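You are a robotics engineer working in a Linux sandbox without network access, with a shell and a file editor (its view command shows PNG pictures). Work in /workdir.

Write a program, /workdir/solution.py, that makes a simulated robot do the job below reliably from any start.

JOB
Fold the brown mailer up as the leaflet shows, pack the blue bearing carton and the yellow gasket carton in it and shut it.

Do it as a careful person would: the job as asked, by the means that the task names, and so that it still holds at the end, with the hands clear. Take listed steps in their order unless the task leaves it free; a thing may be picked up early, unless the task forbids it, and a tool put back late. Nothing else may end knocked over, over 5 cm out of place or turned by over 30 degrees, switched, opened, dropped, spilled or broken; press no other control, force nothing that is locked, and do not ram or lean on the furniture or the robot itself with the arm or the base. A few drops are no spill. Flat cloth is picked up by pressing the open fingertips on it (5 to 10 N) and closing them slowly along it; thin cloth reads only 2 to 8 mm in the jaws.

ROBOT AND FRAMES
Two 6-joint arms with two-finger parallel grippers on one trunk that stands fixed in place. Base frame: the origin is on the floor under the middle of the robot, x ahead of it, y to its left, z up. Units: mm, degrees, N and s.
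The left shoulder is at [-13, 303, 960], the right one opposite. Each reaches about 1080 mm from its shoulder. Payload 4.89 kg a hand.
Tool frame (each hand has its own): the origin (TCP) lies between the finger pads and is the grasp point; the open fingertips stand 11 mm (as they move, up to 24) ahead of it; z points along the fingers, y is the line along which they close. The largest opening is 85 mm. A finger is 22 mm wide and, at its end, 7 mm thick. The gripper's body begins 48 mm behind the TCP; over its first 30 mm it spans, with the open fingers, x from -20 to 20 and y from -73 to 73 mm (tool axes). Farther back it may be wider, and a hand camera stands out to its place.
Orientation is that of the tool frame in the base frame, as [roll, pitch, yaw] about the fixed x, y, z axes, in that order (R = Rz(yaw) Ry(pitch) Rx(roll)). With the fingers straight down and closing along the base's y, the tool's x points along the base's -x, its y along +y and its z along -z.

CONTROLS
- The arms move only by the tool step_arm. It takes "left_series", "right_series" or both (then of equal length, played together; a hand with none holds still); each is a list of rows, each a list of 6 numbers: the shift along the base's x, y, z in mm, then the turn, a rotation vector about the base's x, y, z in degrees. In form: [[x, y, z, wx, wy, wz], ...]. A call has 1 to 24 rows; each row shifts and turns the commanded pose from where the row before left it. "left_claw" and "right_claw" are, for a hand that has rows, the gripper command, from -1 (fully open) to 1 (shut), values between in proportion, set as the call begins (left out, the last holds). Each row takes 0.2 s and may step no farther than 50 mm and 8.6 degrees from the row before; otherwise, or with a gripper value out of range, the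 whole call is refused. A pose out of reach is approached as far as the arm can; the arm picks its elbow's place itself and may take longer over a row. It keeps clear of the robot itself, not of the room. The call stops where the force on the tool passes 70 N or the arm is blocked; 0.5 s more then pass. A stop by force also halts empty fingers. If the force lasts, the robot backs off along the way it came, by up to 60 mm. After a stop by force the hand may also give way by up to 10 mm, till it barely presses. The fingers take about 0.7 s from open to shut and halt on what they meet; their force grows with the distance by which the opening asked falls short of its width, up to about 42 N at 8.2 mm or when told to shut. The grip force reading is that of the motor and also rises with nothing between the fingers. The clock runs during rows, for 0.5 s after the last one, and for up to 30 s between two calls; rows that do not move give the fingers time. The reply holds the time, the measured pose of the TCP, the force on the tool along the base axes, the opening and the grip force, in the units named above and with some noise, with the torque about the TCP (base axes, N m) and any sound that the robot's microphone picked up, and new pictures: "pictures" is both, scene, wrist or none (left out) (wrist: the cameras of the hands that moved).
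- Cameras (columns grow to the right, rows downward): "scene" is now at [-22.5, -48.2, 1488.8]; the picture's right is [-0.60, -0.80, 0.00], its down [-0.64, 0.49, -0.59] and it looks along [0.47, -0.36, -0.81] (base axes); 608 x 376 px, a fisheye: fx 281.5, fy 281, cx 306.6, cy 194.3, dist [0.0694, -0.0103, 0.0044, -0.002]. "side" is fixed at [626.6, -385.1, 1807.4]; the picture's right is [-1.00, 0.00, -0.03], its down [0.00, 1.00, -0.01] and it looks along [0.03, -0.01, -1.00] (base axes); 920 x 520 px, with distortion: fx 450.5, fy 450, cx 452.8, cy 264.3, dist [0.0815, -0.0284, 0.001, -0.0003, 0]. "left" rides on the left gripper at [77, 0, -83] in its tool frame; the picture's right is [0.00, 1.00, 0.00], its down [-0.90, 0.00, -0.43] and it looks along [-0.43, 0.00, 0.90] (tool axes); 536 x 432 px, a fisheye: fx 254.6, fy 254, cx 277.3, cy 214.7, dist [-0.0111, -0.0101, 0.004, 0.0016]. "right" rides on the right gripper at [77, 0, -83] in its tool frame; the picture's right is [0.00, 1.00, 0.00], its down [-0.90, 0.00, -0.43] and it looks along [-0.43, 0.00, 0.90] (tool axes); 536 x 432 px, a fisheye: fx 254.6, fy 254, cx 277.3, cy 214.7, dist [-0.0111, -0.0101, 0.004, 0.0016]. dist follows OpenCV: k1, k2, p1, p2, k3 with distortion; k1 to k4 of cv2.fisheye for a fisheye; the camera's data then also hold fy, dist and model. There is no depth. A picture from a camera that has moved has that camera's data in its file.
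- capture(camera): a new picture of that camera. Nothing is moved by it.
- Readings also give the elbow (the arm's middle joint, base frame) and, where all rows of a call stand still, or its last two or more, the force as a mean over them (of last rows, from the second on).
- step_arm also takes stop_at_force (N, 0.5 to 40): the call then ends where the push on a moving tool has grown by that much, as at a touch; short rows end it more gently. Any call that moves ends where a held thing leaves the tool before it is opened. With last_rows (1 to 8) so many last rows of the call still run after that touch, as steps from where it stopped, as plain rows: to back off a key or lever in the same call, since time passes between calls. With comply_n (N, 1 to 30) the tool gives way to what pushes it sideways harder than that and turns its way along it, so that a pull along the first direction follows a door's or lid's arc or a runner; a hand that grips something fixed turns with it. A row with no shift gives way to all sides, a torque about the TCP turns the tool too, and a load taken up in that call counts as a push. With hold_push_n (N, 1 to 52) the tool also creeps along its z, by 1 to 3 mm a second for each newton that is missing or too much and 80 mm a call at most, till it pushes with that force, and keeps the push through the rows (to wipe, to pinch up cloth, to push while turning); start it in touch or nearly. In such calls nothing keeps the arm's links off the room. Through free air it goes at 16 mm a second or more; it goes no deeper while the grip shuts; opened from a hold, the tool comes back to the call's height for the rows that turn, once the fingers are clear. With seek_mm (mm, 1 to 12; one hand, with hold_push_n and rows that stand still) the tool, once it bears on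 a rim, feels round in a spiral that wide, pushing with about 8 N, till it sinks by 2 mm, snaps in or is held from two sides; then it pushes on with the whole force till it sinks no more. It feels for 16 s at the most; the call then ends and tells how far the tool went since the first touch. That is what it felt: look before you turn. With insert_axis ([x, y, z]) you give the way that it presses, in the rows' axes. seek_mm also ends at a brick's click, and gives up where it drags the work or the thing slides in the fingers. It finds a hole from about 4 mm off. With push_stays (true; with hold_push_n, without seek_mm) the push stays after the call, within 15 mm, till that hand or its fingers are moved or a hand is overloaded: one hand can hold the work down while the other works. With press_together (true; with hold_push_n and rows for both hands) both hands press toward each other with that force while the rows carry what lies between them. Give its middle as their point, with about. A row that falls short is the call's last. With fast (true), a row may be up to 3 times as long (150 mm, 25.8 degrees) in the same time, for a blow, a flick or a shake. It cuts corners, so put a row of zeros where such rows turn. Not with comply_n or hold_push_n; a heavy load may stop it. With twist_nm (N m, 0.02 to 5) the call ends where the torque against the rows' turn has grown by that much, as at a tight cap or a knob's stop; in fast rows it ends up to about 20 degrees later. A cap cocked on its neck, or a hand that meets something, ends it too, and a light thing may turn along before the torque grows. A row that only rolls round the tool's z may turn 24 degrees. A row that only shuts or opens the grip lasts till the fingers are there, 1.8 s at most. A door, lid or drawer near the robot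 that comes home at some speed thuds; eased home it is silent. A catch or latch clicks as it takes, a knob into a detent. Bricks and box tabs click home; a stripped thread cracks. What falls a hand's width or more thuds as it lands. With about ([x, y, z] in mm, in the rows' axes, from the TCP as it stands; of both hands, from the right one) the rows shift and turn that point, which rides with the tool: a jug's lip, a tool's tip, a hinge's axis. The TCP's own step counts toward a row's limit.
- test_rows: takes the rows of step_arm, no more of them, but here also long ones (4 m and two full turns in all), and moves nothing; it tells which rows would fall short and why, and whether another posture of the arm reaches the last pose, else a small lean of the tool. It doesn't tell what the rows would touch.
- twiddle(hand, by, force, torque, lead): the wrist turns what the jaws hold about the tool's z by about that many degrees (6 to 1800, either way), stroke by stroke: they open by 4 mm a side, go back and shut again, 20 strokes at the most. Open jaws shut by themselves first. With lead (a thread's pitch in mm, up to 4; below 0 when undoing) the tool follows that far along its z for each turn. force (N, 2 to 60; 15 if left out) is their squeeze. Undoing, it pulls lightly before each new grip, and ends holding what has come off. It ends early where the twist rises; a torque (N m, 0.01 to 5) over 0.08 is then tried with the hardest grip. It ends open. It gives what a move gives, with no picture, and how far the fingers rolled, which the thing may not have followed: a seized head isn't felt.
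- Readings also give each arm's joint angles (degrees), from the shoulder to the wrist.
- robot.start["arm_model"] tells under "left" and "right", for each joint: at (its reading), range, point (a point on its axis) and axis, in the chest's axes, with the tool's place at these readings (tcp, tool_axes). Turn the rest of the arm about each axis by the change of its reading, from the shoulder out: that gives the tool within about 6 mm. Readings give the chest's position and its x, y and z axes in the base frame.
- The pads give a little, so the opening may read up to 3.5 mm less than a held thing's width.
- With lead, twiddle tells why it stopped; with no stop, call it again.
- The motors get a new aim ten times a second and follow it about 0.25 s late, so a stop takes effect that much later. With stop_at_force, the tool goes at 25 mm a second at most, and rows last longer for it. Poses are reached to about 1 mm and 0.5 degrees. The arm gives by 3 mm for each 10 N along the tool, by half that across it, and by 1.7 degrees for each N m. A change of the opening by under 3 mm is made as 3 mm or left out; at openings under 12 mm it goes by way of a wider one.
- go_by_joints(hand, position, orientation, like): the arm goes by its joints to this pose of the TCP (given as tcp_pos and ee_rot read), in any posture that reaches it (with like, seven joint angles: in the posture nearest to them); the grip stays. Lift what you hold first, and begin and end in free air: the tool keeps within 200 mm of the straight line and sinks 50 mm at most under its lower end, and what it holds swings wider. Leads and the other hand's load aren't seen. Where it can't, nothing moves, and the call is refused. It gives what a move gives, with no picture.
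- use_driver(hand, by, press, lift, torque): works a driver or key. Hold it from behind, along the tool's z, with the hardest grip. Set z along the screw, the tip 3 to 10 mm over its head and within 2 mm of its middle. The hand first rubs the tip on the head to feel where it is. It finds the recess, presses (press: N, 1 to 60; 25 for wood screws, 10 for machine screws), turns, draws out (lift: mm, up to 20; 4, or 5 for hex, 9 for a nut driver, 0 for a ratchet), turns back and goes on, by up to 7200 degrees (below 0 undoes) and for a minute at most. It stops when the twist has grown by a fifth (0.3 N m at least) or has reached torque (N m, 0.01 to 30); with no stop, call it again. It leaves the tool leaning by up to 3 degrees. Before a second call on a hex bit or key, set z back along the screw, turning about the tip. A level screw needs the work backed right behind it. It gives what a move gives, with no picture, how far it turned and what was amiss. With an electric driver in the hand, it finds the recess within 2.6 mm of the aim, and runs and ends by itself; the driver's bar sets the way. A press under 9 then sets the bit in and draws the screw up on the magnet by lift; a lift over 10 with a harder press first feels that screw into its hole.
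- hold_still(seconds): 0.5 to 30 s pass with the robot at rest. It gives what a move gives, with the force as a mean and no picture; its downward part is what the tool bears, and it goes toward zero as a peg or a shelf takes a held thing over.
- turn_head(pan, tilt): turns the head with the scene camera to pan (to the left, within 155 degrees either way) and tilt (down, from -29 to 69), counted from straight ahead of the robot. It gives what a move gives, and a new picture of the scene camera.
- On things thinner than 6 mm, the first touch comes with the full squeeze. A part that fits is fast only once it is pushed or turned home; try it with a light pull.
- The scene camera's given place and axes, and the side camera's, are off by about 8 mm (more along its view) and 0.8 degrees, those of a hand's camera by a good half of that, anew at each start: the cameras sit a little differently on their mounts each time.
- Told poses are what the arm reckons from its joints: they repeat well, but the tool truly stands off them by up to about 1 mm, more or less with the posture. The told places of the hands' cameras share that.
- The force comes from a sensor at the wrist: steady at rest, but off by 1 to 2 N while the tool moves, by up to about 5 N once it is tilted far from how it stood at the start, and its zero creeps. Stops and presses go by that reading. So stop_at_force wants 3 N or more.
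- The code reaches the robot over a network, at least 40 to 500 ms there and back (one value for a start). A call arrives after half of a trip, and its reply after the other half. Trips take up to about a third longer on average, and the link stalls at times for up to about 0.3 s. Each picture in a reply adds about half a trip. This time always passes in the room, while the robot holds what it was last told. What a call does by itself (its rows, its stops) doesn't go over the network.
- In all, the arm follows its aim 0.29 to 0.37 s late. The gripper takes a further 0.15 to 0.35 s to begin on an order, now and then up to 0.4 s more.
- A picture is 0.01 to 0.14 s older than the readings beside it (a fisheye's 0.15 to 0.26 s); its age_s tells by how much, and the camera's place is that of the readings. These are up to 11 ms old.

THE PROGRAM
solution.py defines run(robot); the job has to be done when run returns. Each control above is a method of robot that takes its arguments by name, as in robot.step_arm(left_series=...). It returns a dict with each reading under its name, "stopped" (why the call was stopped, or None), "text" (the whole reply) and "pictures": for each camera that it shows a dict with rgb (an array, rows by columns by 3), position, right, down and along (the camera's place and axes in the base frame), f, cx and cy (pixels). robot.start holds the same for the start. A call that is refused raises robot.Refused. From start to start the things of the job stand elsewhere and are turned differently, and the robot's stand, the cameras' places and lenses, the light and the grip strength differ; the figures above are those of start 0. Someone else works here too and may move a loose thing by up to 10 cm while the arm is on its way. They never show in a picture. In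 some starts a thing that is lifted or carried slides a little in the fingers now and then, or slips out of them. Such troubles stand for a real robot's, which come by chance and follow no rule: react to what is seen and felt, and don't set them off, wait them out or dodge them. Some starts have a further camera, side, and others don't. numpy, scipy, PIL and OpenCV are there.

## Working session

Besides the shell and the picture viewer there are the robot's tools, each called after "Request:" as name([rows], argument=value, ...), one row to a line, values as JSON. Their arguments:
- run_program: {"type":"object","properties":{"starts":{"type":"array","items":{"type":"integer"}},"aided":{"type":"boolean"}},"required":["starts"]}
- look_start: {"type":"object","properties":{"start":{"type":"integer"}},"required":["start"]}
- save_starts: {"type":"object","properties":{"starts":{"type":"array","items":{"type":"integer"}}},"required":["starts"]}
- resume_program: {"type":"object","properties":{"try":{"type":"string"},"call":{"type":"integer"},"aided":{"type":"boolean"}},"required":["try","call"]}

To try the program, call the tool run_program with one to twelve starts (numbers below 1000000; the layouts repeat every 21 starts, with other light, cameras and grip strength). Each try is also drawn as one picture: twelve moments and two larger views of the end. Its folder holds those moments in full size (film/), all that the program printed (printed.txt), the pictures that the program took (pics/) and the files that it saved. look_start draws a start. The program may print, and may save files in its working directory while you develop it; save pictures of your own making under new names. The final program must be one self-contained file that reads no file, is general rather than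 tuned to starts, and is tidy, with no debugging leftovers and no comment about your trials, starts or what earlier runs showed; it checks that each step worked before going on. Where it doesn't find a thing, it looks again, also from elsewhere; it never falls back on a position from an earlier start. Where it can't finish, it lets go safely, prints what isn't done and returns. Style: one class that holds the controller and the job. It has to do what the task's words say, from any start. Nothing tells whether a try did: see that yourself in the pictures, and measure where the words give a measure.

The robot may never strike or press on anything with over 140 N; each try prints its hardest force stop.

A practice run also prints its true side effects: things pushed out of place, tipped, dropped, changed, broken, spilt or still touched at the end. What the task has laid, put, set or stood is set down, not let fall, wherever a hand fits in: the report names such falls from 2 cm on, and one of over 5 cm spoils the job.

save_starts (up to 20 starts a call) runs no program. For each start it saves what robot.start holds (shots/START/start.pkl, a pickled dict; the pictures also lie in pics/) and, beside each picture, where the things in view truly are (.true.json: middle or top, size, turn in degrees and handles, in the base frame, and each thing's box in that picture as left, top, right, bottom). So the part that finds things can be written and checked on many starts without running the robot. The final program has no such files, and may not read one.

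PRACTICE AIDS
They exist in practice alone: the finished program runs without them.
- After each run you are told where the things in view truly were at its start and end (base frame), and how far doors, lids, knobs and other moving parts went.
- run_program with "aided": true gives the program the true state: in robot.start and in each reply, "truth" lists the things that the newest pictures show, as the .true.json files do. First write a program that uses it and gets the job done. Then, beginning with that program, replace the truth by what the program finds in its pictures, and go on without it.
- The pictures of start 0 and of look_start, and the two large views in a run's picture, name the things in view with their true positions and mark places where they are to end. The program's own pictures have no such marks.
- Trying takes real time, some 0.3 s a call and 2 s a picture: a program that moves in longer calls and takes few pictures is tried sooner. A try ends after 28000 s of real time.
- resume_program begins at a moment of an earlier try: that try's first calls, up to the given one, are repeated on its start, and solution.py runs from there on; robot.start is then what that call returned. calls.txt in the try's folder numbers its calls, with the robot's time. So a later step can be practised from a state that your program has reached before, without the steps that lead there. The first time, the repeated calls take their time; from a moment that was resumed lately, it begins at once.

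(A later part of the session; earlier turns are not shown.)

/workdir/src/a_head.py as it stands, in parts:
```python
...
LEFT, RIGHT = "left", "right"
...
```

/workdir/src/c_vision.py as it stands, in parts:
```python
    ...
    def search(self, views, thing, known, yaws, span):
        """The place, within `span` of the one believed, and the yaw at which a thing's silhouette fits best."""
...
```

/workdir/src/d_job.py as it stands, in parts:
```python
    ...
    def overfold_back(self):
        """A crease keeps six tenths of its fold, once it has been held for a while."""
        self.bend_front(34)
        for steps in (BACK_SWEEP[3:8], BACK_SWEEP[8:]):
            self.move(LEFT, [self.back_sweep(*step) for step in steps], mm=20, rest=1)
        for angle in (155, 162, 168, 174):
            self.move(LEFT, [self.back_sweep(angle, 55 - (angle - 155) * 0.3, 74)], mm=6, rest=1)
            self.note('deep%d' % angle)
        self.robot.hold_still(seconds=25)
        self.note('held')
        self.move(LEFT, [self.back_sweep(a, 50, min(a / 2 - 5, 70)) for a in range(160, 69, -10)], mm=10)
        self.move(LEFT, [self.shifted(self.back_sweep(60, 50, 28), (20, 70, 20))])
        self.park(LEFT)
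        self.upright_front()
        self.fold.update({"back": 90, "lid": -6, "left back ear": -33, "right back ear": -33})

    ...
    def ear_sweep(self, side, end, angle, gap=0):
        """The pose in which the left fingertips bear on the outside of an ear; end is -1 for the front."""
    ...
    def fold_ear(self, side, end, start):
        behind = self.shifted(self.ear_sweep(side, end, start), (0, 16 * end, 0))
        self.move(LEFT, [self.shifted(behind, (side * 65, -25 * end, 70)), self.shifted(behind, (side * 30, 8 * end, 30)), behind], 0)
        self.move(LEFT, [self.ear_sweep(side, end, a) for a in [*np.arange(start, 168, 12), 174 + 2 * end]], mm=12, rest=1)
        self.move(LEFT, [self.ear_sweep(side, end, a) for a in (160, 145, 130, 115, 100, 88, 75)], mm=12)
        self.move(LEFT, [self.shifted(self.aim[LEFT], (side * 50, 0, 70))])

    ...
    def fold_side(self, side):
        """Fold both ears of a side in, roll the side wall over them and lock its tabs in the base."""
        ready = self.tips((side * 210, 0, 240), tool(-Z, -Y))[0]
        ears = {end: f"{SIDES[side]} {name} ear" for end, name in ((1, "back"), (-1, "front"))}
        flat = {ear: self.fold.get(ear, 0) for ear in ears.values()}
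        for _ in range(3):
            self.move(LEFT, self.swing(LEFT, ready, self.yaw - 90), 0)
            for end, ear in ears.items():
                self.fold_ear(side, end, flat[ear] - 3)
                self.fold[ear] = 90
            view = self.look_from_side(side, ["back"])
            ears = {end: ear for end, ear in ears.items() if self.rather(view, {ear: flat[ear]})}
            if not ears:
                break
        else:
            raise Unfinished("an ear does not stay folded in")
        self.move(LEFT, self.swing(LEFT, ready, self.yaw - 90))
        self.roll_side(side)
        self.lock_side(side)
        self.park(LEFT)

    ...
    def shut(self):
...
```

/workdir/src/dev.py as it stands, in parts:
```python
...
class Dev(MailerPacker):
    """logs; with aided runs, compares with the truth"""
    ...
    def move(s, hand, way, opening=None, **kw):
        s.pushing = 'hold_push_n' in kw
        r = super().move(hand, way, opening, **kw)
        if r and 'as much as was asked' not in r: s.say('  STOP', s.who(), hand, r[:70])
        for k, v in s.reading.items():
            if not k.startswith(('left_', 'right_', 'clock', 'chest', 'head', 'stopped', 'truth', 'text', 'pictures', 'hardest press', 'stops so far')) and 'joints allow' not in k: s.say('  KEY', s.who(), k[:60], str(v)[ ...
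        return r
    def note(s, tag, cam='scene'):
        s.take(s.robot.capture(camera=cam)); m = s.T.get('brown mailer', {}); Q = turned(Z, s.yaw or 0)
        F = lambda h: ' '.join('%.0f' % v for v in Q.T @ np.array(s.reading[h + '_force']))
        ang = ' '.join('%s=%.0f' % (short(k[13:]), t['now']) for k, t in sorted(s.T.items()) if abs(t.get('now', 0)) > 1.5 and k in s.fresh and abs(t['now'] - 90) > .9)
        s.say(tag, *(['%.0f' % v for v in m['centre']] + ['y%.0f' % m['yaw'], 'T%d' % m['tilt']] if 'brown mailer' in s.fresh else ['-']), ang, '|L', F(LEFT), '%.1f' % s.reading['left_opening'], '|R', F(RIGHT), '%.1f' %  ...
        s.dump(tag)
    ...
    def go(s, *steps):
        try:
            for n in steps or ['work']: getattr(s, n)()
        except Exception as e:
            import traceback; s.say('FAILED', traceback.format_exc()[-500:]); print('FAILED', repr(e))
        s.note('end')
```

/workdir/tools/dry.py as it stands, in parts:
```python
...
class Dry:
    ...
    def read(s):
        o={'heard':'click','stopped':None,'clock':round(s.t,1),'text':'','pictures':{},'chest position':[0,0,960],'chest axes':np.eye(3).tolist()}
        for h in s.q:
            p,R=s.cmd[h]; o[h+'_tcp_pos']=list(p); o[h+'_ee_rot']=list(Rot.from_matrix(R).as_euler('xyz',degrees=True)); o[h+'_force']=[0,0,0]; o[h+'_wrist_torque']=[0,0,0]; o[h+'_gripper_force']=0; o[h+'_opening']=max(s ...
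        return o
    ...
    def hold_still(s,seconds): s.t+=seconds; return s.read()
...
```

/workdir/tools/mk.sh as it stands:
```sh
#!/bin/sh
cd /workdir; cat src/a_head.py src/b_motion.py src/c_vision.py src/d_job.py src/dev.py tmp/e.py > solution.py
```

Request:
run_program(starts=[0,1,10,3], aided=true)

```text
start 0: the program ran to its end; ended at 683 s after 332 calls; force stops 0; side effects: none; picture: runs/050_start0/film.png
truly, at the start (base frame, mm): brown mailer middle [771.0, -325.0, 741.0], turned -114.0 degrees; blue bearing carton middle [706.0, -68.0, 749.0], turned -15.0 degrees; brown mailer inside top [774.0, -327.0, 743.0], turned -114.0 degrees; yellow gasket carton middle [729.0, -735.0, 750.0], turned -49.0 degrees; brown mailer left front ear middle [738.0, -185.0, 741.0], turned to -0.0 degrees (shut 90.0, open 0.0); brown mailer right front ear middle [645.0, -396.0, 741.0], turned to -0.0 degrees (shut 90.0, open 0.0); brown mailer right inner wall middle [692.0, -503.0, 741.0], turned to 0.0 degrees (shut 90.0, open 0.0); brown mailer right wall top middle [706.0, -472.0, 741.0], turned to 0.0 degrees (shut 90.0, open 0.0); brown mailer front wall middle [690.0, -290.0, 741.0], turned to 0.0 degrees (shut 90.0, open 0.0); brown mailer right outer wall middle [720.0, -440.0, 741.0], turned to -0.0 degrees (shut 90.0, open 0.0); brown mailer left wall top middle [835.0, -179.0, 741.0], turned to 0.0 degrees (shut 90.0, open 0.0); brown mailer left inner wall middle [849.0, -148.0, 741.0], turned to 0.0 degrees (shut 90.0, open 0.0); brown mailer left outer wall middle [821.0, -211.0, 741.0], turned to -0.0 degrees (shut 90.0, open 0.0)
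truly, at the end (base frame, mm): brown mailer middle [684.0, -164.0, 741.0], turned -90.0 degrees; blue bearing carton middle [677.0, -204.0, 752.0], turned 0.0 degrees; brown mailer inside top [688.0, -164.0, 743.0], turned -90.0 degrees; yellow gasket carton middle [680.0, -143.0, 753.0], turned 1.0 degrees; brown mailer right wall top middle [685.0, -254.0, 805.0], turned to 85.5 degrees (shut 90.0, open 0.0); brown mailer right front ear middle [653.0, -254.0, 772.0], turned to 89.5 degrees (shut 90.0, open 0.0); brown mailer right outer wall middle [685.0, -257.0, 773.0], turned to 89.6 degrees (shut 90.0, open 0.0); brown mailer right inner wall middle [685.0, -250.0, 774.0], turned to 93.9 degrees (shut 90.0, open 0.0); brown mailer right lid wing middle [686.0, -245.0, 779.0], turned to 90.8 degrees (shut 90.0, open 0.0); brown mailer right back ear middle [716.0, -254.0, 771.0], turned to 89.5 degrees (shut 90.0, open 0.0)
truly, parts that move: brown mailer left front ear turns from 90 (shut) to 0 (open) degrees: -0 at the start, -0 to 169.6 on the way, 89.5 at the end; brown mailer right front ear turns from 90 (shut) to 0 (open) degrees: -0 at the start, -0 to 169.1 on the way, 89.5 at the end; brown mailer right inner wall turns from 90 (shut) to 0 (open) degrees: 0 at the start, 0 to 111.5 on the way, 93.9 at the end; brown mailer right wall top turns from 90 (shut) to 0 (open) degrees: 0 at the start, 0 to 93.6 on the way, 85.5 at the end; brown mailer front wall turns from 90 (shut) to 0 (open) degrees: 0 at the start, 0 to 99.2 on the way, 89.3 at the end; brown mailer right outer wall turns from 90 (shut) to 0 (open) degrees: -0 at the start, -0 to 90.4 on the way, 89.6 at the end; brown mailer left wall top turns from 90 (shut) to 0 (open) degrees: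 0 at the start, 0 to 99.4 on the way, 87.4 at the end; brown mailer left inner wall turns from 90 (shut) to 0 (open) degrees: 0 at the start, 0 to 109.3 on the way, 91.9 at the end
The mailer is folded, packed and shut.

start 1: the program ran to its end; ended at 731 s after 354 calls; force stops 0; side effects: none; picture: runs/050_start1/film.png
truly, at the start (base frame, mm): brown mailer middle [882.0, -307.0, 741.0], turned 58.0 degrees; blue bearing carton middle [838.0, 38.0, 749.0], turned 49.0 degrees; brown mailer inside top [878.0, -305.0, 743.0], turned 58.0 degrees; yellow gasket carton middle [952.0, -576.0, 750.0], turned 9.0 degrees; brown mailer tuck flap middle [664.0, -169.0, 741.0], turned to -0.0 degrees (shut 90.0, open 0.0); brown mailer left lid wing middle [678.0, -302.0, 741.0], turned to 0.0 degrees (shut 90.0, open 0.0); brown mailer right lid wing middle [790.0, -124.0, 741.0], turned to 0.0 degrees (shut 90.0, open 0.0); brown mailer lid middle [734.0, -214.0, 741.0], turned to -0.0 degrees (shut 90.0, open 0.0); brown mailer left back ear middle [747.0, -358.0, 741.0], turned to 0.0 degrees (shut 90.0, open 0.0); brown mailer right back ear middle [870.0, -163.0, 741.0], turned to 0.0 degrees (shut 90.0, open 0.0); brown mailer left inner wall middle [778.0, -471.0, 741.0], turned to 0.0 degrees (shut 90.0, open 0.0); brown mailer back wall middle [807.0, -260.0, 741.0], turned to -0.0 degrees (shut 90.0, open 0.0); brown mailer left wall top middle [796.0, -442.0, 741.0], turned to 0.0 degrees (shut 90.0, open 0.0); brown mailer left outer wall middle [815.0, -412.0, 741.0], turned to -0.0 degrees (shut 90.0, open 0.0)
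truly, at the end (base frame, mm): brown mailer middle [733.0, -126.0, 741.0], turned -89.0 degrees; blue bearing carton middle [733.0, -166.0, 752.0], turned 91.0 degrees; brown mailer inside top [737.0, -126.0, 743.0], turned -89.0 degrees; yellow gasket carton middle [731.0, -104.0, 753.0], turned 1.0 degrees; brown mailer right wall top middle [734.0, -216.0, 805.0], turned to 88.1 degrees (shut 90.0, open 0.0); brown mailer right front ear middle [703.0, -217.0, 772.0], turned to 89.5 degrees (shut 90.0, open 0.0); brown mailer right outer wall middle [734.0, -220.0, 773.0], turned to 89.6 degrees (shut 90.0, open 0.0); brown mailer right inner wall middle [734.0, -213.0, 774.0], turned to 91.3 degrees (shut 90.0, open 0.0); brown mailer right lid wing middle [735.0, -207.0, 779.0], turned to 92.2 degrees (shut 90.0, open 0.0)
truly, parts that move: brown mailer tuck flap turns from 90 (shut) to 0 (open) degrees: -0 at the start, -3.7 to 113.2 on the way, 88.3 at the end; brown mailer left lid wing turns from 90 (shut) to 0 (open) degrees: 0 at the start, 0 to 172 on the way, 103.2 at the end; brown mailer right lid wing turns from 90 (shut) to 0 (open) degrees: 0 at the start, 0 to 168.3 on the way, 92.2 at the end; brown mailer lid turns from 90 (shut) to 0 (open) degrees: -0 at the start, -23.3 to 91.3 on the way, 91.3 at the end; brown mailer left back ear turns from 90 (shut) to 0 (open) degrees: 0 at the start, -77.3 to 172 on the way, 89.5 at the end; brown mailer right back ear turns from 90 (shut) to 0 (open) degrees: 0 at the start, -77.3 to 172 on the way, 89.5 at the end; brown mailer left inner wall turns from 90 (shut) to 0 (open) degrees: 0 at the start, 0 to 111.1 on the way, 93 at the end; brown mailer back wall turns from 90 (shut) to 0 (open) degrees: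 -0 at the start, -0.1 to 162 on the way, 91.1 at the end
The mailer is folded, packed and shut.

start 10: the program ran to its end; ended at 752 s after 339 calls; force stops 0; side effects: none; picture: runs/050_start10/film.png
truly, at the start (base frame, mm): brown mailer middle [819.0, -237.0, 741.0], turned 103.0 degrees; blue bearing carton middle [683.0, -85.0, 749.0], turned -41.0 degrees; brown mailer inside top [815.0, -238.0, 743.0], turned 103.0 degrees; yellow gasket carton middle [807.0, -676.0, 750.0], turned 127.0 degrees; brown mailer left lid wing middle [672.0, -378.0, 741.0], turned to 0.0 degrees (shut 90.0, open 0.0); brown mailer right lid wing middle [626.0, -172.0, 741.0], turned to 0.0 degrees (shut 90.0, open 0.0); brown mailer right back ear middle [709.0, -144.0, 741.0], turned to 0.0 degrees (shut 90.0, open 0.0); brown mailer right inner wall middle [777.0, -47.0, 741.0], turned to 0.0 degrees (shut 90.0, open 0.0); brown mailer tuck flap middle [568.0, -293.0, 741.0], turned to -0.0 degrees (shut 90.0, open 0.0); brown mailer right wall top middle [784.0, -81.0, 741.0], turned to 0.0 degrees (shut 90.0, open 0.0); brown mailer left back ear middle [760.0, -368.0, 741.0], turned to 0.0 degrees (shut 90.0, open 0.0); brown mailer right outer wall middle [792.0, -115.0, 741.0], turned to -0.0 degrees (shut 90.0, open 0.0); brown mailer lid middle [649.0, -275.0, 741.0], turned to -0.0 degrees (shut 90.0, open 0.0); brown mailer back wall middle [733.0, -256.0, 741.0], turned to -0.0 degrees (shut 90.0, open 0.0); brown mailer left inner wall middle [862.0, -426.0, 741.0], turned to 0.0 degrees (shut 90.0, open 0.0); brown mailer left wall top middle [854.0, -393.0, 741.0], turned to 0.0 degrees (shut 90.0, open 0.0)
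truly, at the end (base frame, mm): brown mailer middle [685.0, -128.0, 741.0], turned -90.0 degrees; blue bearing carton middle [680.0, -167.0, 752.0], turned 0.0 degrees; brown mailer inside top [689.0, -128.0, 743.0], turned -90.0 degrees; yellow gasket carton middle [684.0, -106.0, 753.0], turned -180.0 degrees; brown mailer right wall top middle [685.0, -218.0, 805.0], turned to 88.2 degrees (shut 90.0, open 0.0); brown mailer right front ear middle [653.0, -218.0, 772.0], turned to 89.5 degrees (shut 90.0, open 0.0); brown mailer right outer wall middle [685.0, -221.0, 773.0], turned to 89.6 degrees (shut 90.0, open 0.0); brown mailer right inner wall middle [685.0, -214.0, 774.0], turned to 91.2 degrees (shut 90.0, open 0.0); brown mailer right lid wing middle [686.0, -209.0, 779.0], turned to 91.3 degrees (shut 90.0, open 0.0); brown mailer right back ear middle [716.0, -218.0, 771.0], turned to 89.5 degrees (shut 90.0, open 0.0)
truly, parts that move: brown mailer left lid wing turns from 90 (shut) to 0 (open) degrees: 0 at the start, 0 to 172 on the way, 103.2 at the end; brown mailer right lid wing turns from 90 (shut) to 0 (open) degrees: 0 at the start, 0 to 167.4 on the way, 91.3 at the end; brown mailer right back ear turns from 90 (shut) to 0 (open) degrees: 0 at the start, -77.2 to 172 on the way, 89.5 at the end; brown mailer right inner wall turns from 90 (shut) to 0 (open) degrees: 0 at the start, 0 to 111.3 on the way, 91.2 at the end; brown mailer tuck flap turns from 90 (shut) to 0 (open) degrees: -0 at the start, -3.6 to 114.2 on the way, 88.3 at the end; brown mailer right wall top turns from 90 (shut) to 0 (open) degrees: 0 at the start, 0 to 98.9 on the way, 88.2 at the end; brown mailer left back ear turns from 90 (shut) to 0 (open) degrees: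 0 at the start, -77.2 to 172 on the way, 89.5 at the end; brown mailer right outer wall turns from 90 (shut) to 0 (open) degrees: -0 at the start, -0.8 to 90.4 on the way, 89.6 at the end
The mailer is folded, packed and shut.

start 3: the program ran to its end; ended at 705 s after 352 calls; force stops 0; side effects: none; picture: runs/050_start3/film.png
truly, at the start (base frame, mm): brown mailer middle [843.0, -370.0, 741.0], turned 37.0 degrees; blue bearing carton middle [688.0, -74.0, 749.0], turned -94.0 degrees; brown mailer inside top [841.0, -367.0, 743.0], turned 37.0 degrees; yellow gasket carton middle [966.0, -582.0, 750.0], turned -20.0 degrees; brown mailer tuck flap middle [688.0, -165.0, 741.0], turned to -0.0 degrees (shut 90.0, open 0.0); brown mailer left inner wall middle [688.0, -487.0, 741.0], turned to 0.0 degrees (shut 90.0, open 0.0); brown mailer left wall top middle [716.0, -466.0, 741.0], turned to 0.0 degrees (shut 90.0, open 0.0)
truly, at the end (base frame, mm): brown mailer middle [684.0, -125.0, 741.0], turned -89.0 degrees; blue bearing carton middle [680.0, -165.0, 752.0], turned -91.0 degrees; brown mailer inside top [688.0, -125.0, 743.0], turned -89.0 degrees; yellow gasket carton middle [680.0, -103.0, 753.0], turned -1.0 degrees; brown mailer right wall top middle [685.0, -215.0, 805.0], turned to 87.3 degrees (shut 90.0, open 0.0); brown mailer right front ear middle [653.0, -215.0, 772.0], turned to 89.5 degrees (shut 90.0, open 0.0); brown mailer right outer wall middle [685.0, -218.0, 773.0], turned to 89.6 degrees (shut 90.0, open 0.0); brown mailer right inner wall middle [685.0, -211.0, 774.0], turned to 92.1 degrees (shut 90.0, open 0.0); brown mailer right lid wing middle [686.0, -207.0, 779.0], turned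 to 90.9 degrees (shut 90.0, open 0.0)
truly, parts that move: brown mailer tuck flap turns from 90 (shut) to 0 (open) degrees: -0 at the start, -3.7 to 114 on the way, 88.4 at the end; brown mailer left inner wall turns from 90 (shut) to 0 (open) degrees: 0 at the start, 0 to 109.5 on the way, 91.9 at the end; brown mailer left wall top turns from 90 (shut) to 0 (open) degrees: 0 at the start, 0 to 99.4 on the way, 87.5 at the end; brown mailer right lid wing turns from 90 (shut) to 0 (open) degrees: 0 at the start, 0 to 169.4 on the way, 90.9 at the end; brown mailer lid turns from 90 (shut) to 0 (open) degrees: -0 at the start, -23.6 to 91.2 on the way, 91.2 at the end; brown mailer left front ear turns from 90 (shut) to 0 (open) degrees: -0 at the start, -0 to 169.2 on the way, 89.5 at the end; brown mailer left outer wall turns from 90 (shut) to 0 (open) degrees: -0 at the start, -0 to 90.4 on the way, 89.6 at the end; brown mailer left back ear turns from 90 (shut) to 0 (open) degrees: 0 at the start, -77.2 to 172 on the way, 89.5 at the end
The mailer is folded, packed and shut.
```

```bash
cd /workdir; cp -r src tmp/src_050; for k in 0 1 10 3; do echo == $k; grep -v "lay_out\|find_carton\|pick \|survey\|touched\|OFF seat" runs/050_start$k/log.txt | sed 's/moved.*[0-9] \([a-z]*=\)/\1/' | cut -c1-150 | if [ $k = 0 ]; then cat; else grep "deep174\|held\|overfold\|raise_back\|look_from\|rather\|roll_side\|KEY\|STOP\|OFF\|slid\|shut\|lower_lid"; fi; done
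```

```text
== 0
c64 calibrated 0.99 [ 1.1 -1.3 -5.9  0.1  0.5 -0.1  7.5 -2.4 -5.1  0.   0.4  0.2] edge 593.0 (659 -148 -92) err 0.1 -0.2 0.2
c75 raise_front 670 -158 742 y54 T0 fw=46 |L 0 -1 0 85.2 |R 3 2 -2 30.0
c79 #13 raise_back r 0.96 (670 -158 54) err -0.3 -0.2 0.1 f=50/46
c87   OFF raise_back r [-2.4  0.3 -4.1] 0.9 [-0.5  1.2  0.1]
c90 #14 retake_front r 0.99 (670 -158 54) err -0.3 -0.3 0.1 l=-1/0
c99 deep155 677 -162 741 y53 T0 bw=144 fw=36 lbe=-14 rbe=-14 |L 1 14 9 0.0 |R 4 -11 -1 3.2
c101 deep162 680 -164 741 y53 T0 bw=148 fw=37 lbe=-24 l=-5 rbe=-24 |L 3 25 15 0.0 |R 4 -19 -2 3.2
c103 deep168 682 -165 741 y53 T0 bw=152 fw=38 lbe=-35 l=-10 rbe=-35 tf=-2 |L 2 29 21 0.0 |R 3 -22 -2 3.5
c105 deep174 682 -165 741 y53 T0 bw=157 fw=38 lbe=-55 l=-17 rbe=-55 tf=-4 |L 2 24 22 0.0 |R 3 -22 -2 3.5
c107 held 680 -164 741 y53 T0 bw=162 fw=37 lbe=-77 l=-23 rbe=-77 tf=-4 |L 2 24 22 0.0 |R 3 -22 -2 3.5
c115 overfold_back 671 -157 742 y54 T0 bw=94 lbe=-44 l=-9 |L -0 -1 -0 0.0 |R -0 -0 5 2.8
c118 #15 look_from_side l 0.96 (691 -155 140) err -0.6 -1.1 -0.2 rbe=-45/-99
c119 raise_back 691 -156 742 y140 T0 bw=91 lbe=-44 l=-10 |L -0 -2 -1 0.0 |R 3 -0 4 3.2
c131 #16 look_from_side l 0.97 (692 -156 140) err 0.2 0.0 -0.1 b=84/83
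c131   rather rbe 0.96 0.88 False
c131   rather rfe 0.96 0.89 False
c144 roll_side(1,) 692 -156 741 y140 T0 bw=85 l=-10 riw=70 rwt=92 |L -4 0 12 26.5 |R 3 -0 -0 3.2
c158   KEY seat_tabs heard click, click
c163 lock_side(1,) 692 -156 742 y140 T0 bw=88 l=-10 riw=94 rwt=86 |L -0 -0 -1 45.2 |R 1 -1 2 2.8
c172 #17 retake_front r 0.94 (693 -158 -45) err -0.8 0.2 -0.1 t=0/-1
c178 #18 look_from_side l 0.88 (693 -158 -45) err 0.3 0.7 -0.2 lbe=-44/-99
c190 #19 look_from_side l 0.88 (693 -158 -45) err 0.2 -0.2 -0.3 b=89/89
c190   rather lbe 0.88 0.79 False
c190   rather lfe 0.88 0.80 False
c203 roll_side(-1,) 693 -157 741 y-45 T0 bw=89 liw=63 lwt=97 riw=94 rwt=86 |L 6 -1 9 27.5 |R -4 2 -0 2.8
c209   KEY seat_tabs heard click, click
c214 lock_side(-1,) 693 -158 742 y-45 T0 liw=92 lwt=87 riw=94 rwt=86 |L 0 -0 -0 45.2 |R -1 1 0 2.8
c220 fold_sides 683 -157 741 y-90 T0 liw=92 lwt=87 l=-10 riw=94 rwt=86 |L 1 0 1 45.2 |R -2 1 -1 30.0
c223 #20 pack_both r 1.00 (683 -157 -90) err 0.0 0.0 -0.1 t=-1/-1
c237   slid 0.0
c237 #23 stow l 0.92 (683 -157 -90) err -0.4 0.6 0.0 moved -0.4 0.6 0.1
c244 #24 inspect l 0.96 (683 -157 -90) err -0.4 0.3 -0.1 t=-1/-1
c244 #24 inspect blue 0.89 (685 -174 0) err -0.1 1.0 -0.6
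c251 #25 inspect l 0.97 (683 -162 -90) err -0.3 0.4 0.1 t=-2/-1
c251 #25 inspect blue 0.86 (685 -201 -1) err -0.2 -0.3 0.1
c267   slid 0.5
c267 #29 stow r 0.94 (683 -162 -90) err 0.3 0.2 -0.1 moved 0.6 -0.2 -0.1
c274 #30 inspect r 0.95 (683 -162 -90) err 0.3 -0.1 0.1 t=-4/-1
c274 #30 inspect yellow 1.00 (686 -142 0) err 2.5 0.4 0.2
c275 pack_both 683 -162 741 y-90 T0 liw=92 lwt=87 l=-10 riw=94 rwt=86 |L 0 0 0 0.0 |R 0 -0 0 56.0
c277 #31 retake_front r 0.99 (683 -162 -90) err -0.1 -0.2 0.1 rw=-0/1
c315 roll_tuck 683 -164 742 y-89 T0 bw=91 liw=92 llw=172 lwt=87 l=21 rwt=86 tf=114 |L 1 -2 -3 8.0 |R 0 3 1 36.8
c321 lower_lid(68,) 685 -164 741 y-90 T0 liw=92 llw=103 lwt=87 l=66 riw=94 rwt=86 tf=111 |L 0 1 -0 72.5 |R 2 1 1 36.5
c326 press_lid 684 -164 741 y-90 T0 bw=91 llw=103 lwt=87 l=91 riw=94 rwt=86 tf=88 |L -0 1 0 72.5 |R 0 0 0 35.5
c329 #32 shut r 1.00 (684 -164 -90) err 0.0 0.6 0.5 l=95/91
c329   rather l t 0.99 0.56 False
c332 end 684 -164 741 y-90 T0 riw=94 rwt=86 |L 0 1 -0 72.5 |R 1 -1 0 35.5
== 1
c36   OFF drag r [-3.2  1.  -4. ] 1.7 [ 0.1 -1.2  0.3]
c97 #15 raise_back r 0.95 (719 -117 54) err -0.2 -0.2 -0.2 f=50/46
c105   OFF raise_back r [-1.7  0.5 -4.5] 0.7 [ 0.7 -0.5  0.9]
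c123 deep174 731 -126 741 y52 T0 bw=158 fw=39 lbe=-59 l=-18 rbe=-59 tf=-3 |L -0 28 22 0.0 |R -0 -26 2 3.8
c125 held 730 -124 741 y52 T0 bw=162 fw=37 lbe=-77 l=-23 rbe=-77 tf=-4 |L -0 28 22 0.0 |R -0 -26 2 3.8
c133 overfold_back 718 -116 742 y54 T0 bw=93 lbe=-44 l=-9 |L -1 0 0 0.0 |R -0 -1 3 3.2
c136 #17 look_from_side l 0.96 (743 -120 140) err -0.6 0.2 -0.0 rbe=-45/-99
c137 raise_back 743 -120 742 y140 T0 bw=92 lbe=-44 l=-9 |L 0 0 1 0.0 |R -0 1 3 3.2
c149 #18 look_from_side l 0.99 (743 -120 140) err -0.7 -0.0 0.2 b=87/86
c149   rather rbe 0.98 0.89 False
c149   rather rfe 0.98 0.91 False
c161 roll_side(1,) 742 -120 741 y140 T0 bw=86 l=-9 riw=75 rwt=88 |L -3 0 8 26.2 |R 1 -0 3 3.2
c167   KEY seat_tabs heard click, click
c187 #20 look_from_side l 0.95 (741 -120 -45) err 0.5 0.4 0.2 lbe=-44/-99
c199 #21 look_from_side l 0.92 (742 -120 -45) err -0.3 0.1 0.2 b=89/89
c199   rather lbe 0.92 0.84 False
c199   rather lfe 0.92 0.86 False
c212 roll_side(-1,) 741 -119 741 y-45 T0 bw=89 liw=66 lwt=94 riw=91 rwt=88 |L 3 -2 9 27.2 |R -1 1 1 3.2
c218   KEY seat_tabs heard click, click
c246   slid 3.0
c291   slid -0.5
c344 lower_lid(68,) 735 -127 741 y-89 T0 bw=91 llw=103 lwt=86 l=66 riw=91 rlw=92 rwt=88 tf=109 |L -0 -1 0 72.3 |R 1 -1 2 35.8
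c351 #36 shut r 0.98 (733 -126 -89) err -0.7 -0.2 -0.0 l=95/91
c351   rather l t 0.98 0.58 False
== 10
c54   OFF drag r [-4.4 -0.5 -6.3] 1.5 [ 0.9  0.1 -0.1]
c96 #15 raise_back r 0.97 (668 -120 54) err 0.4 0.1 -0.1 f=50/46
c122 deep174 679 -128 741 y53 T0 bw=161 fw=38 lbe=-70 l=-22 rbe=-70 tf=-4 |L -1 18 16 0.0 |R -1 -23 4 3.6
c124 held 678 -127 741 y53 T0 bw=162 fw=37 lbe=-77 l=-23 rbe=-77 tf=-4 |L -1 18 16 0.0 |R -1 -23 4 3.6
c132 overfold_back 668 -119 742 y54 T0 bw=93 lbe=-44 l=-9 |L -0 0 0 0.0 |R -1 -0 5 2.8
c135 #17 look_from_side l 0.95 (692 -120 140) err 0.0 1.0 -0.1 rbe=-45/-99
c136 raise_back 691 -120 744 y140 T2 fw=88 lbe=-44 l=-9 |L -1 -0 -1 0.0 |R 0 1 2 2.8
c148 #18 look_from_side l 0.96 (692 -120 140) err -0.4 0.8 -0.2 b=83/85
c148   rather rbe 0.93 0.84 False
c148   rather rfe 0.93 0.85 False
c161 roll_side(1,) 691 -119 743 y140 T1 bw=86 fw=89 l=-9 riw=64 rwt=96 |L -4 2 12 27.6 |R 1 -1 -2 2.8
c167   KEY seat_tabs heard click, click
c187 #20 look_from_side l 0.87 (695 -119 -44) err -0.1 0.9 -0.4 lbe=-44/-99
c199 #21 look_from_side l 0.97 (695 -119 -44) err -0.4 0.3 -0.5 b=89/89
c199   rather lbe 0.95 0.85 False
c199   rather lfe 0.95 0.87 False
c212 roll_side(-1,) 694 -118 741 y-45 T0 bw=89 liw=67 lwt=94 riw=91 rwt=88 |L 3 -0 12 26.8 |R -2 0 2 2.8
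c219   KEY seat_tabs heard click, click
c247   slid 0.0
c275   slid 2.5
c328 lower_lid(68,) 685 -128 741 y-90 T0 bw=91 llw=103 lwt=86 l=66 riw=91 rlw=91 rwt=88 tf=111 |L 0 0 -0 72.0 |R 0 -0 0 36.4
c336 #33 shut r 0.99 (685 -128 -90) err -0.5 0.7 0.1 l=95/91
c336   rather l t 0.99 0.58 False
== 3
c35   OFF drag r [-3.8  2.  -5. ] 1.2 [ 0.4 -0.6 -0.1]
c44   OFF drag r [-4.3  0.3 -4.7] 1.5 [-0.2 -0.1 -0.8]
c52   OFF drag r [-3.5  0.8 -3.5] 1.1 [ 0.3 -0.1 -0.1]
c60   OFF drag r [-5.1 -0.5 -5.3] 1.7 [ 0.1 -0.3 -0.1]
c93 #15 raise_back r 0.97 (668 -120 54) err -0.3 0.0 -0.1 f=50/46
c101   OFF raise_back r [-2.1  0.6 -4.4] 0.8 [-0.6 -0.1  1.4]
c119 deep174 680 -129 741 y52 T0 bw=157 fw=39 lbe=-56 l=-18 rbe=-56 tf=-4 |L 0 25 25 0.0 |R -3 -22 4 4.3
c121 held 680 -128 741 y52 T0 bw=162 fw=39 lbe=-77 l=-24 rbe=-77 tf=-4 |L 0 25 25 0.0 |R -3 -22 4 4.3
c129 overfold_back 667 -119 741 y54 T0 bw=94 lbe=-44 l=-9 |L -0 0 1 0.0 |R -0 -0 3 2.8
c132 #17 look_from_side l 0.96 (692 -120 140) err 0.4 0.7 -0.4 rbe=-45/-99
c133 raise_back 692 -120 742 y140 T0 bw=92 lbe=-44 l=-10 |L -0 0 2 0.0 |R 1 1 4 3.1
c145 #18 look_from_side l 0.95 (693 -120 140) err -0.5 0.6 -0.4 b=84/83
c145   rather rbe 0.95 0.86 False
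c145   rather rfe 0.95 0.88 False
c158 roll_side(1,) 692 -120 741 y140 T0 bw=86 l=-10 riw=68 rwt=93 |L -5 -1 11 26.7 |R 3 -0 1 3.1
c164   KEY seat_tabs heard click, click
c184 #20 look_from_side l 0.96 (693 -119 -44) err 0.5 0.4 -0.2 lbe=-44/-99
c196 #21 look_from_side l 0.93 (693 -119 -44) err -0.0 0.6 -0.3 b=89/89
c196   rather lbe 0.94 0.85 False
c196   rather lfe 0.94 0.86 False
c209 roll_side(-1,) 692 -118 741 y-44 T0 bw=89 liw=61 lwt=98 riw=92 rwt=87 |L 6 -1 10 27.6 |R -2 0 1 3.1
c215   KEY seat_tabs heard click, click
c243   slid -1.0
c288   slid -0.5
c341 lower_lid(68,) 684 -126 741 y-89 T0 bw=91 llw=103 lwt=88 l=67 riw=92 rlw=91 rwt=87 tf=111 |L -1 0 0 71.9 |R 1 -1 1 36.0
c349 #36 shut r 0.99 (684 -125 -89) err -0.4 0.8 -0.5 l=95/91
c349   rather l t 0.98 0.58 False
```

```bash
cd /workdir; python3 - <<'E'
p='src/d_job.py'; s=open(p).read()
def rep(a,b):
    global s
    assert s.count(a)==1,(a,s.count(a)); s=s.replace(a,b)
rep('''        self.move(LEFT, [self.ear_sweep(side, end, a) for a in [*np.arange(start, 168, 12), 174 + 2 * end]], mm=12, rest=1)
''','''        # The back wall would give way to an ear pressed flat on it, so that ear is folded less and held longer.
        deepest, seconds = (164, 12) if end > 0 else (172, 0.5)
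        self.move(LEFT, [self.ear_sweep(side, end, a) for a in [*np.arange(start, deepest - 4, 12), deepest]], mm=12)
        self.robot.hold_still(seconds=seconds)
''')
rep("            self.note('deep%d' % angle)\n","")
rep("        self.note('held')\n","")
rep('"lid": -6, "left back ear": -33, "right back ear": -33','"lid": -9, "left back ear": -44, "right back ear": -44')
rep("self.fold_ear(side, end, flat[ear] - 3)","self.fold_ear(side, end, flat[ear] - 3 * (end > 0))")
open(p,'w').write(s)
E
cat > tmp/e.py <<'E'
def run(robot):
    Dev.notes=('raise_front','raise_back','fold_ear','roll_side','lock_side','fold_sides','pack_both','roll_tuck','lower_lid','press_lid')
    Dev(robot).go()
E
tools/mk.sh
cat > tools/sum.py <<'E'
"""sum.py RUN: the unusual lines of each try's log"""
import sys,glob,re,os
for d in sorted(glob.glob(f'/workdir/runs/{sys.argv[1]}_start*'),key=lambda d:int(d.split('start')[-1])):
    L=open(d+'/log.txt').read().splitlines(); out=[]; info=[]
    for l in L:
        w=l.split(); l=l.replace('np.float64','')
        if 'KEY seat_tabs heard' in l or 'OFF seat' in l or 'OFF drag' in l or 'OFF raise_back r' in l: continue
        if re.search('STOP|KEY|OFF|GIVING|FAILED|stuck|True|None',l): out.append(l[:170]); continue
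        if w[1]=='slid' and abs(float(w[2]))>5: out.append(l)
        if w[1]=='calibrated': info.append('edge '+l.split('edge ')[1].split()[0])
        m=re.search(r'err (\S+) (\S+) (\S+)',l); mv=re.search(r'moved (\S+) (\S+) (\S+)',l)
        if w[1][0]=='#':
            sh=[float(v) for v in w[4:7] if re.fullmatch(r'\d\.\d\d',v)]
            big=m and 'edge' in ' '.join(info) and max(abs(float(m[1])),abs(float(m[2])),3*abs(float(m[3])))>3.5 and w[2]!='find_carton'
            far=mv and w[2]!='lay_out' and max(abs(float(mv[1])),abs(float(mv[2])),3*abs(float(mv[3])))>12
            if big or far or (sh and max(sh)<(.8 if w[3] in 'lr' else .65)): out.append(l[:170])
        g=lambda k:(re.search(r' %s=(\S+)'%k,l) or [0,'90'])[1]
        if w[1].startswith('fold_ear(1,1'): info.append('bw%s e%s'%(g('bw'),g('rbe')))
        if w[1].startswith('fold_ear(-1,1'): info.append('e%s'%g('lbe'))
        if w[1].startswith('roll_side'): info.append('roll%s/%s'%((g('rwt'),g('riw')) if '(1' in w[1] else (g('lwt'),g('liw'))))
        if w[1].startswith('lower_lid'): info.append('tops%s/%s lid%s tf%s w%s'%(g('rwt'),g('lwt'),g('l'),g('tf'),g('rlw')))
        if w[1]=='press_lid': info.append('end l%s tf%s'%(g('l'),g('tf')))
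    n=lambda k:sum(k in l for l in L)
    print('==',d.split('start')[-1],*info,'drags',n(' lay_out '),'picks',n(' pick '),'seats',n('OFF seat'),open(d+'/printed.txt').read().strip()[-70:].replace('The mailer is folded, packed and shut.','OK'))
    for l in out[:int(os.environ.get('N',8))]: print('   ',l)
E
python3 tools/sum.py 050
```

```text
== 0 edge 593.0 roll92/70 roll97/63 tops86/87 lid66 tf111 w90 end l91 tf88 drags 2 picks 3 seats 2 OK
    c255 #26 find_carton yellow 0.49 None
    c257 #27 find_carton yellow 0.59 (729 -735 -49) err 4.9 -5.6 -0.1
== 1 edge 643.0 roll88/75 roll94/66 tops88/86 lid66 tf109 w92 end l91 tf88 drags 4 picks 4 seats 1 OK
== 3 edge 592.5 roll93/68 roll98/61 tops87/88 lid67 tf111 w91 end l91 tf88 drags 4 picks 4 seats 0 OK
== 10 edge 593.5 roll96/64 roll94/67 tops88/86 lid66 tf111 w91 end l91 tf88 drags 4 picks 3 seats 1 OK
```

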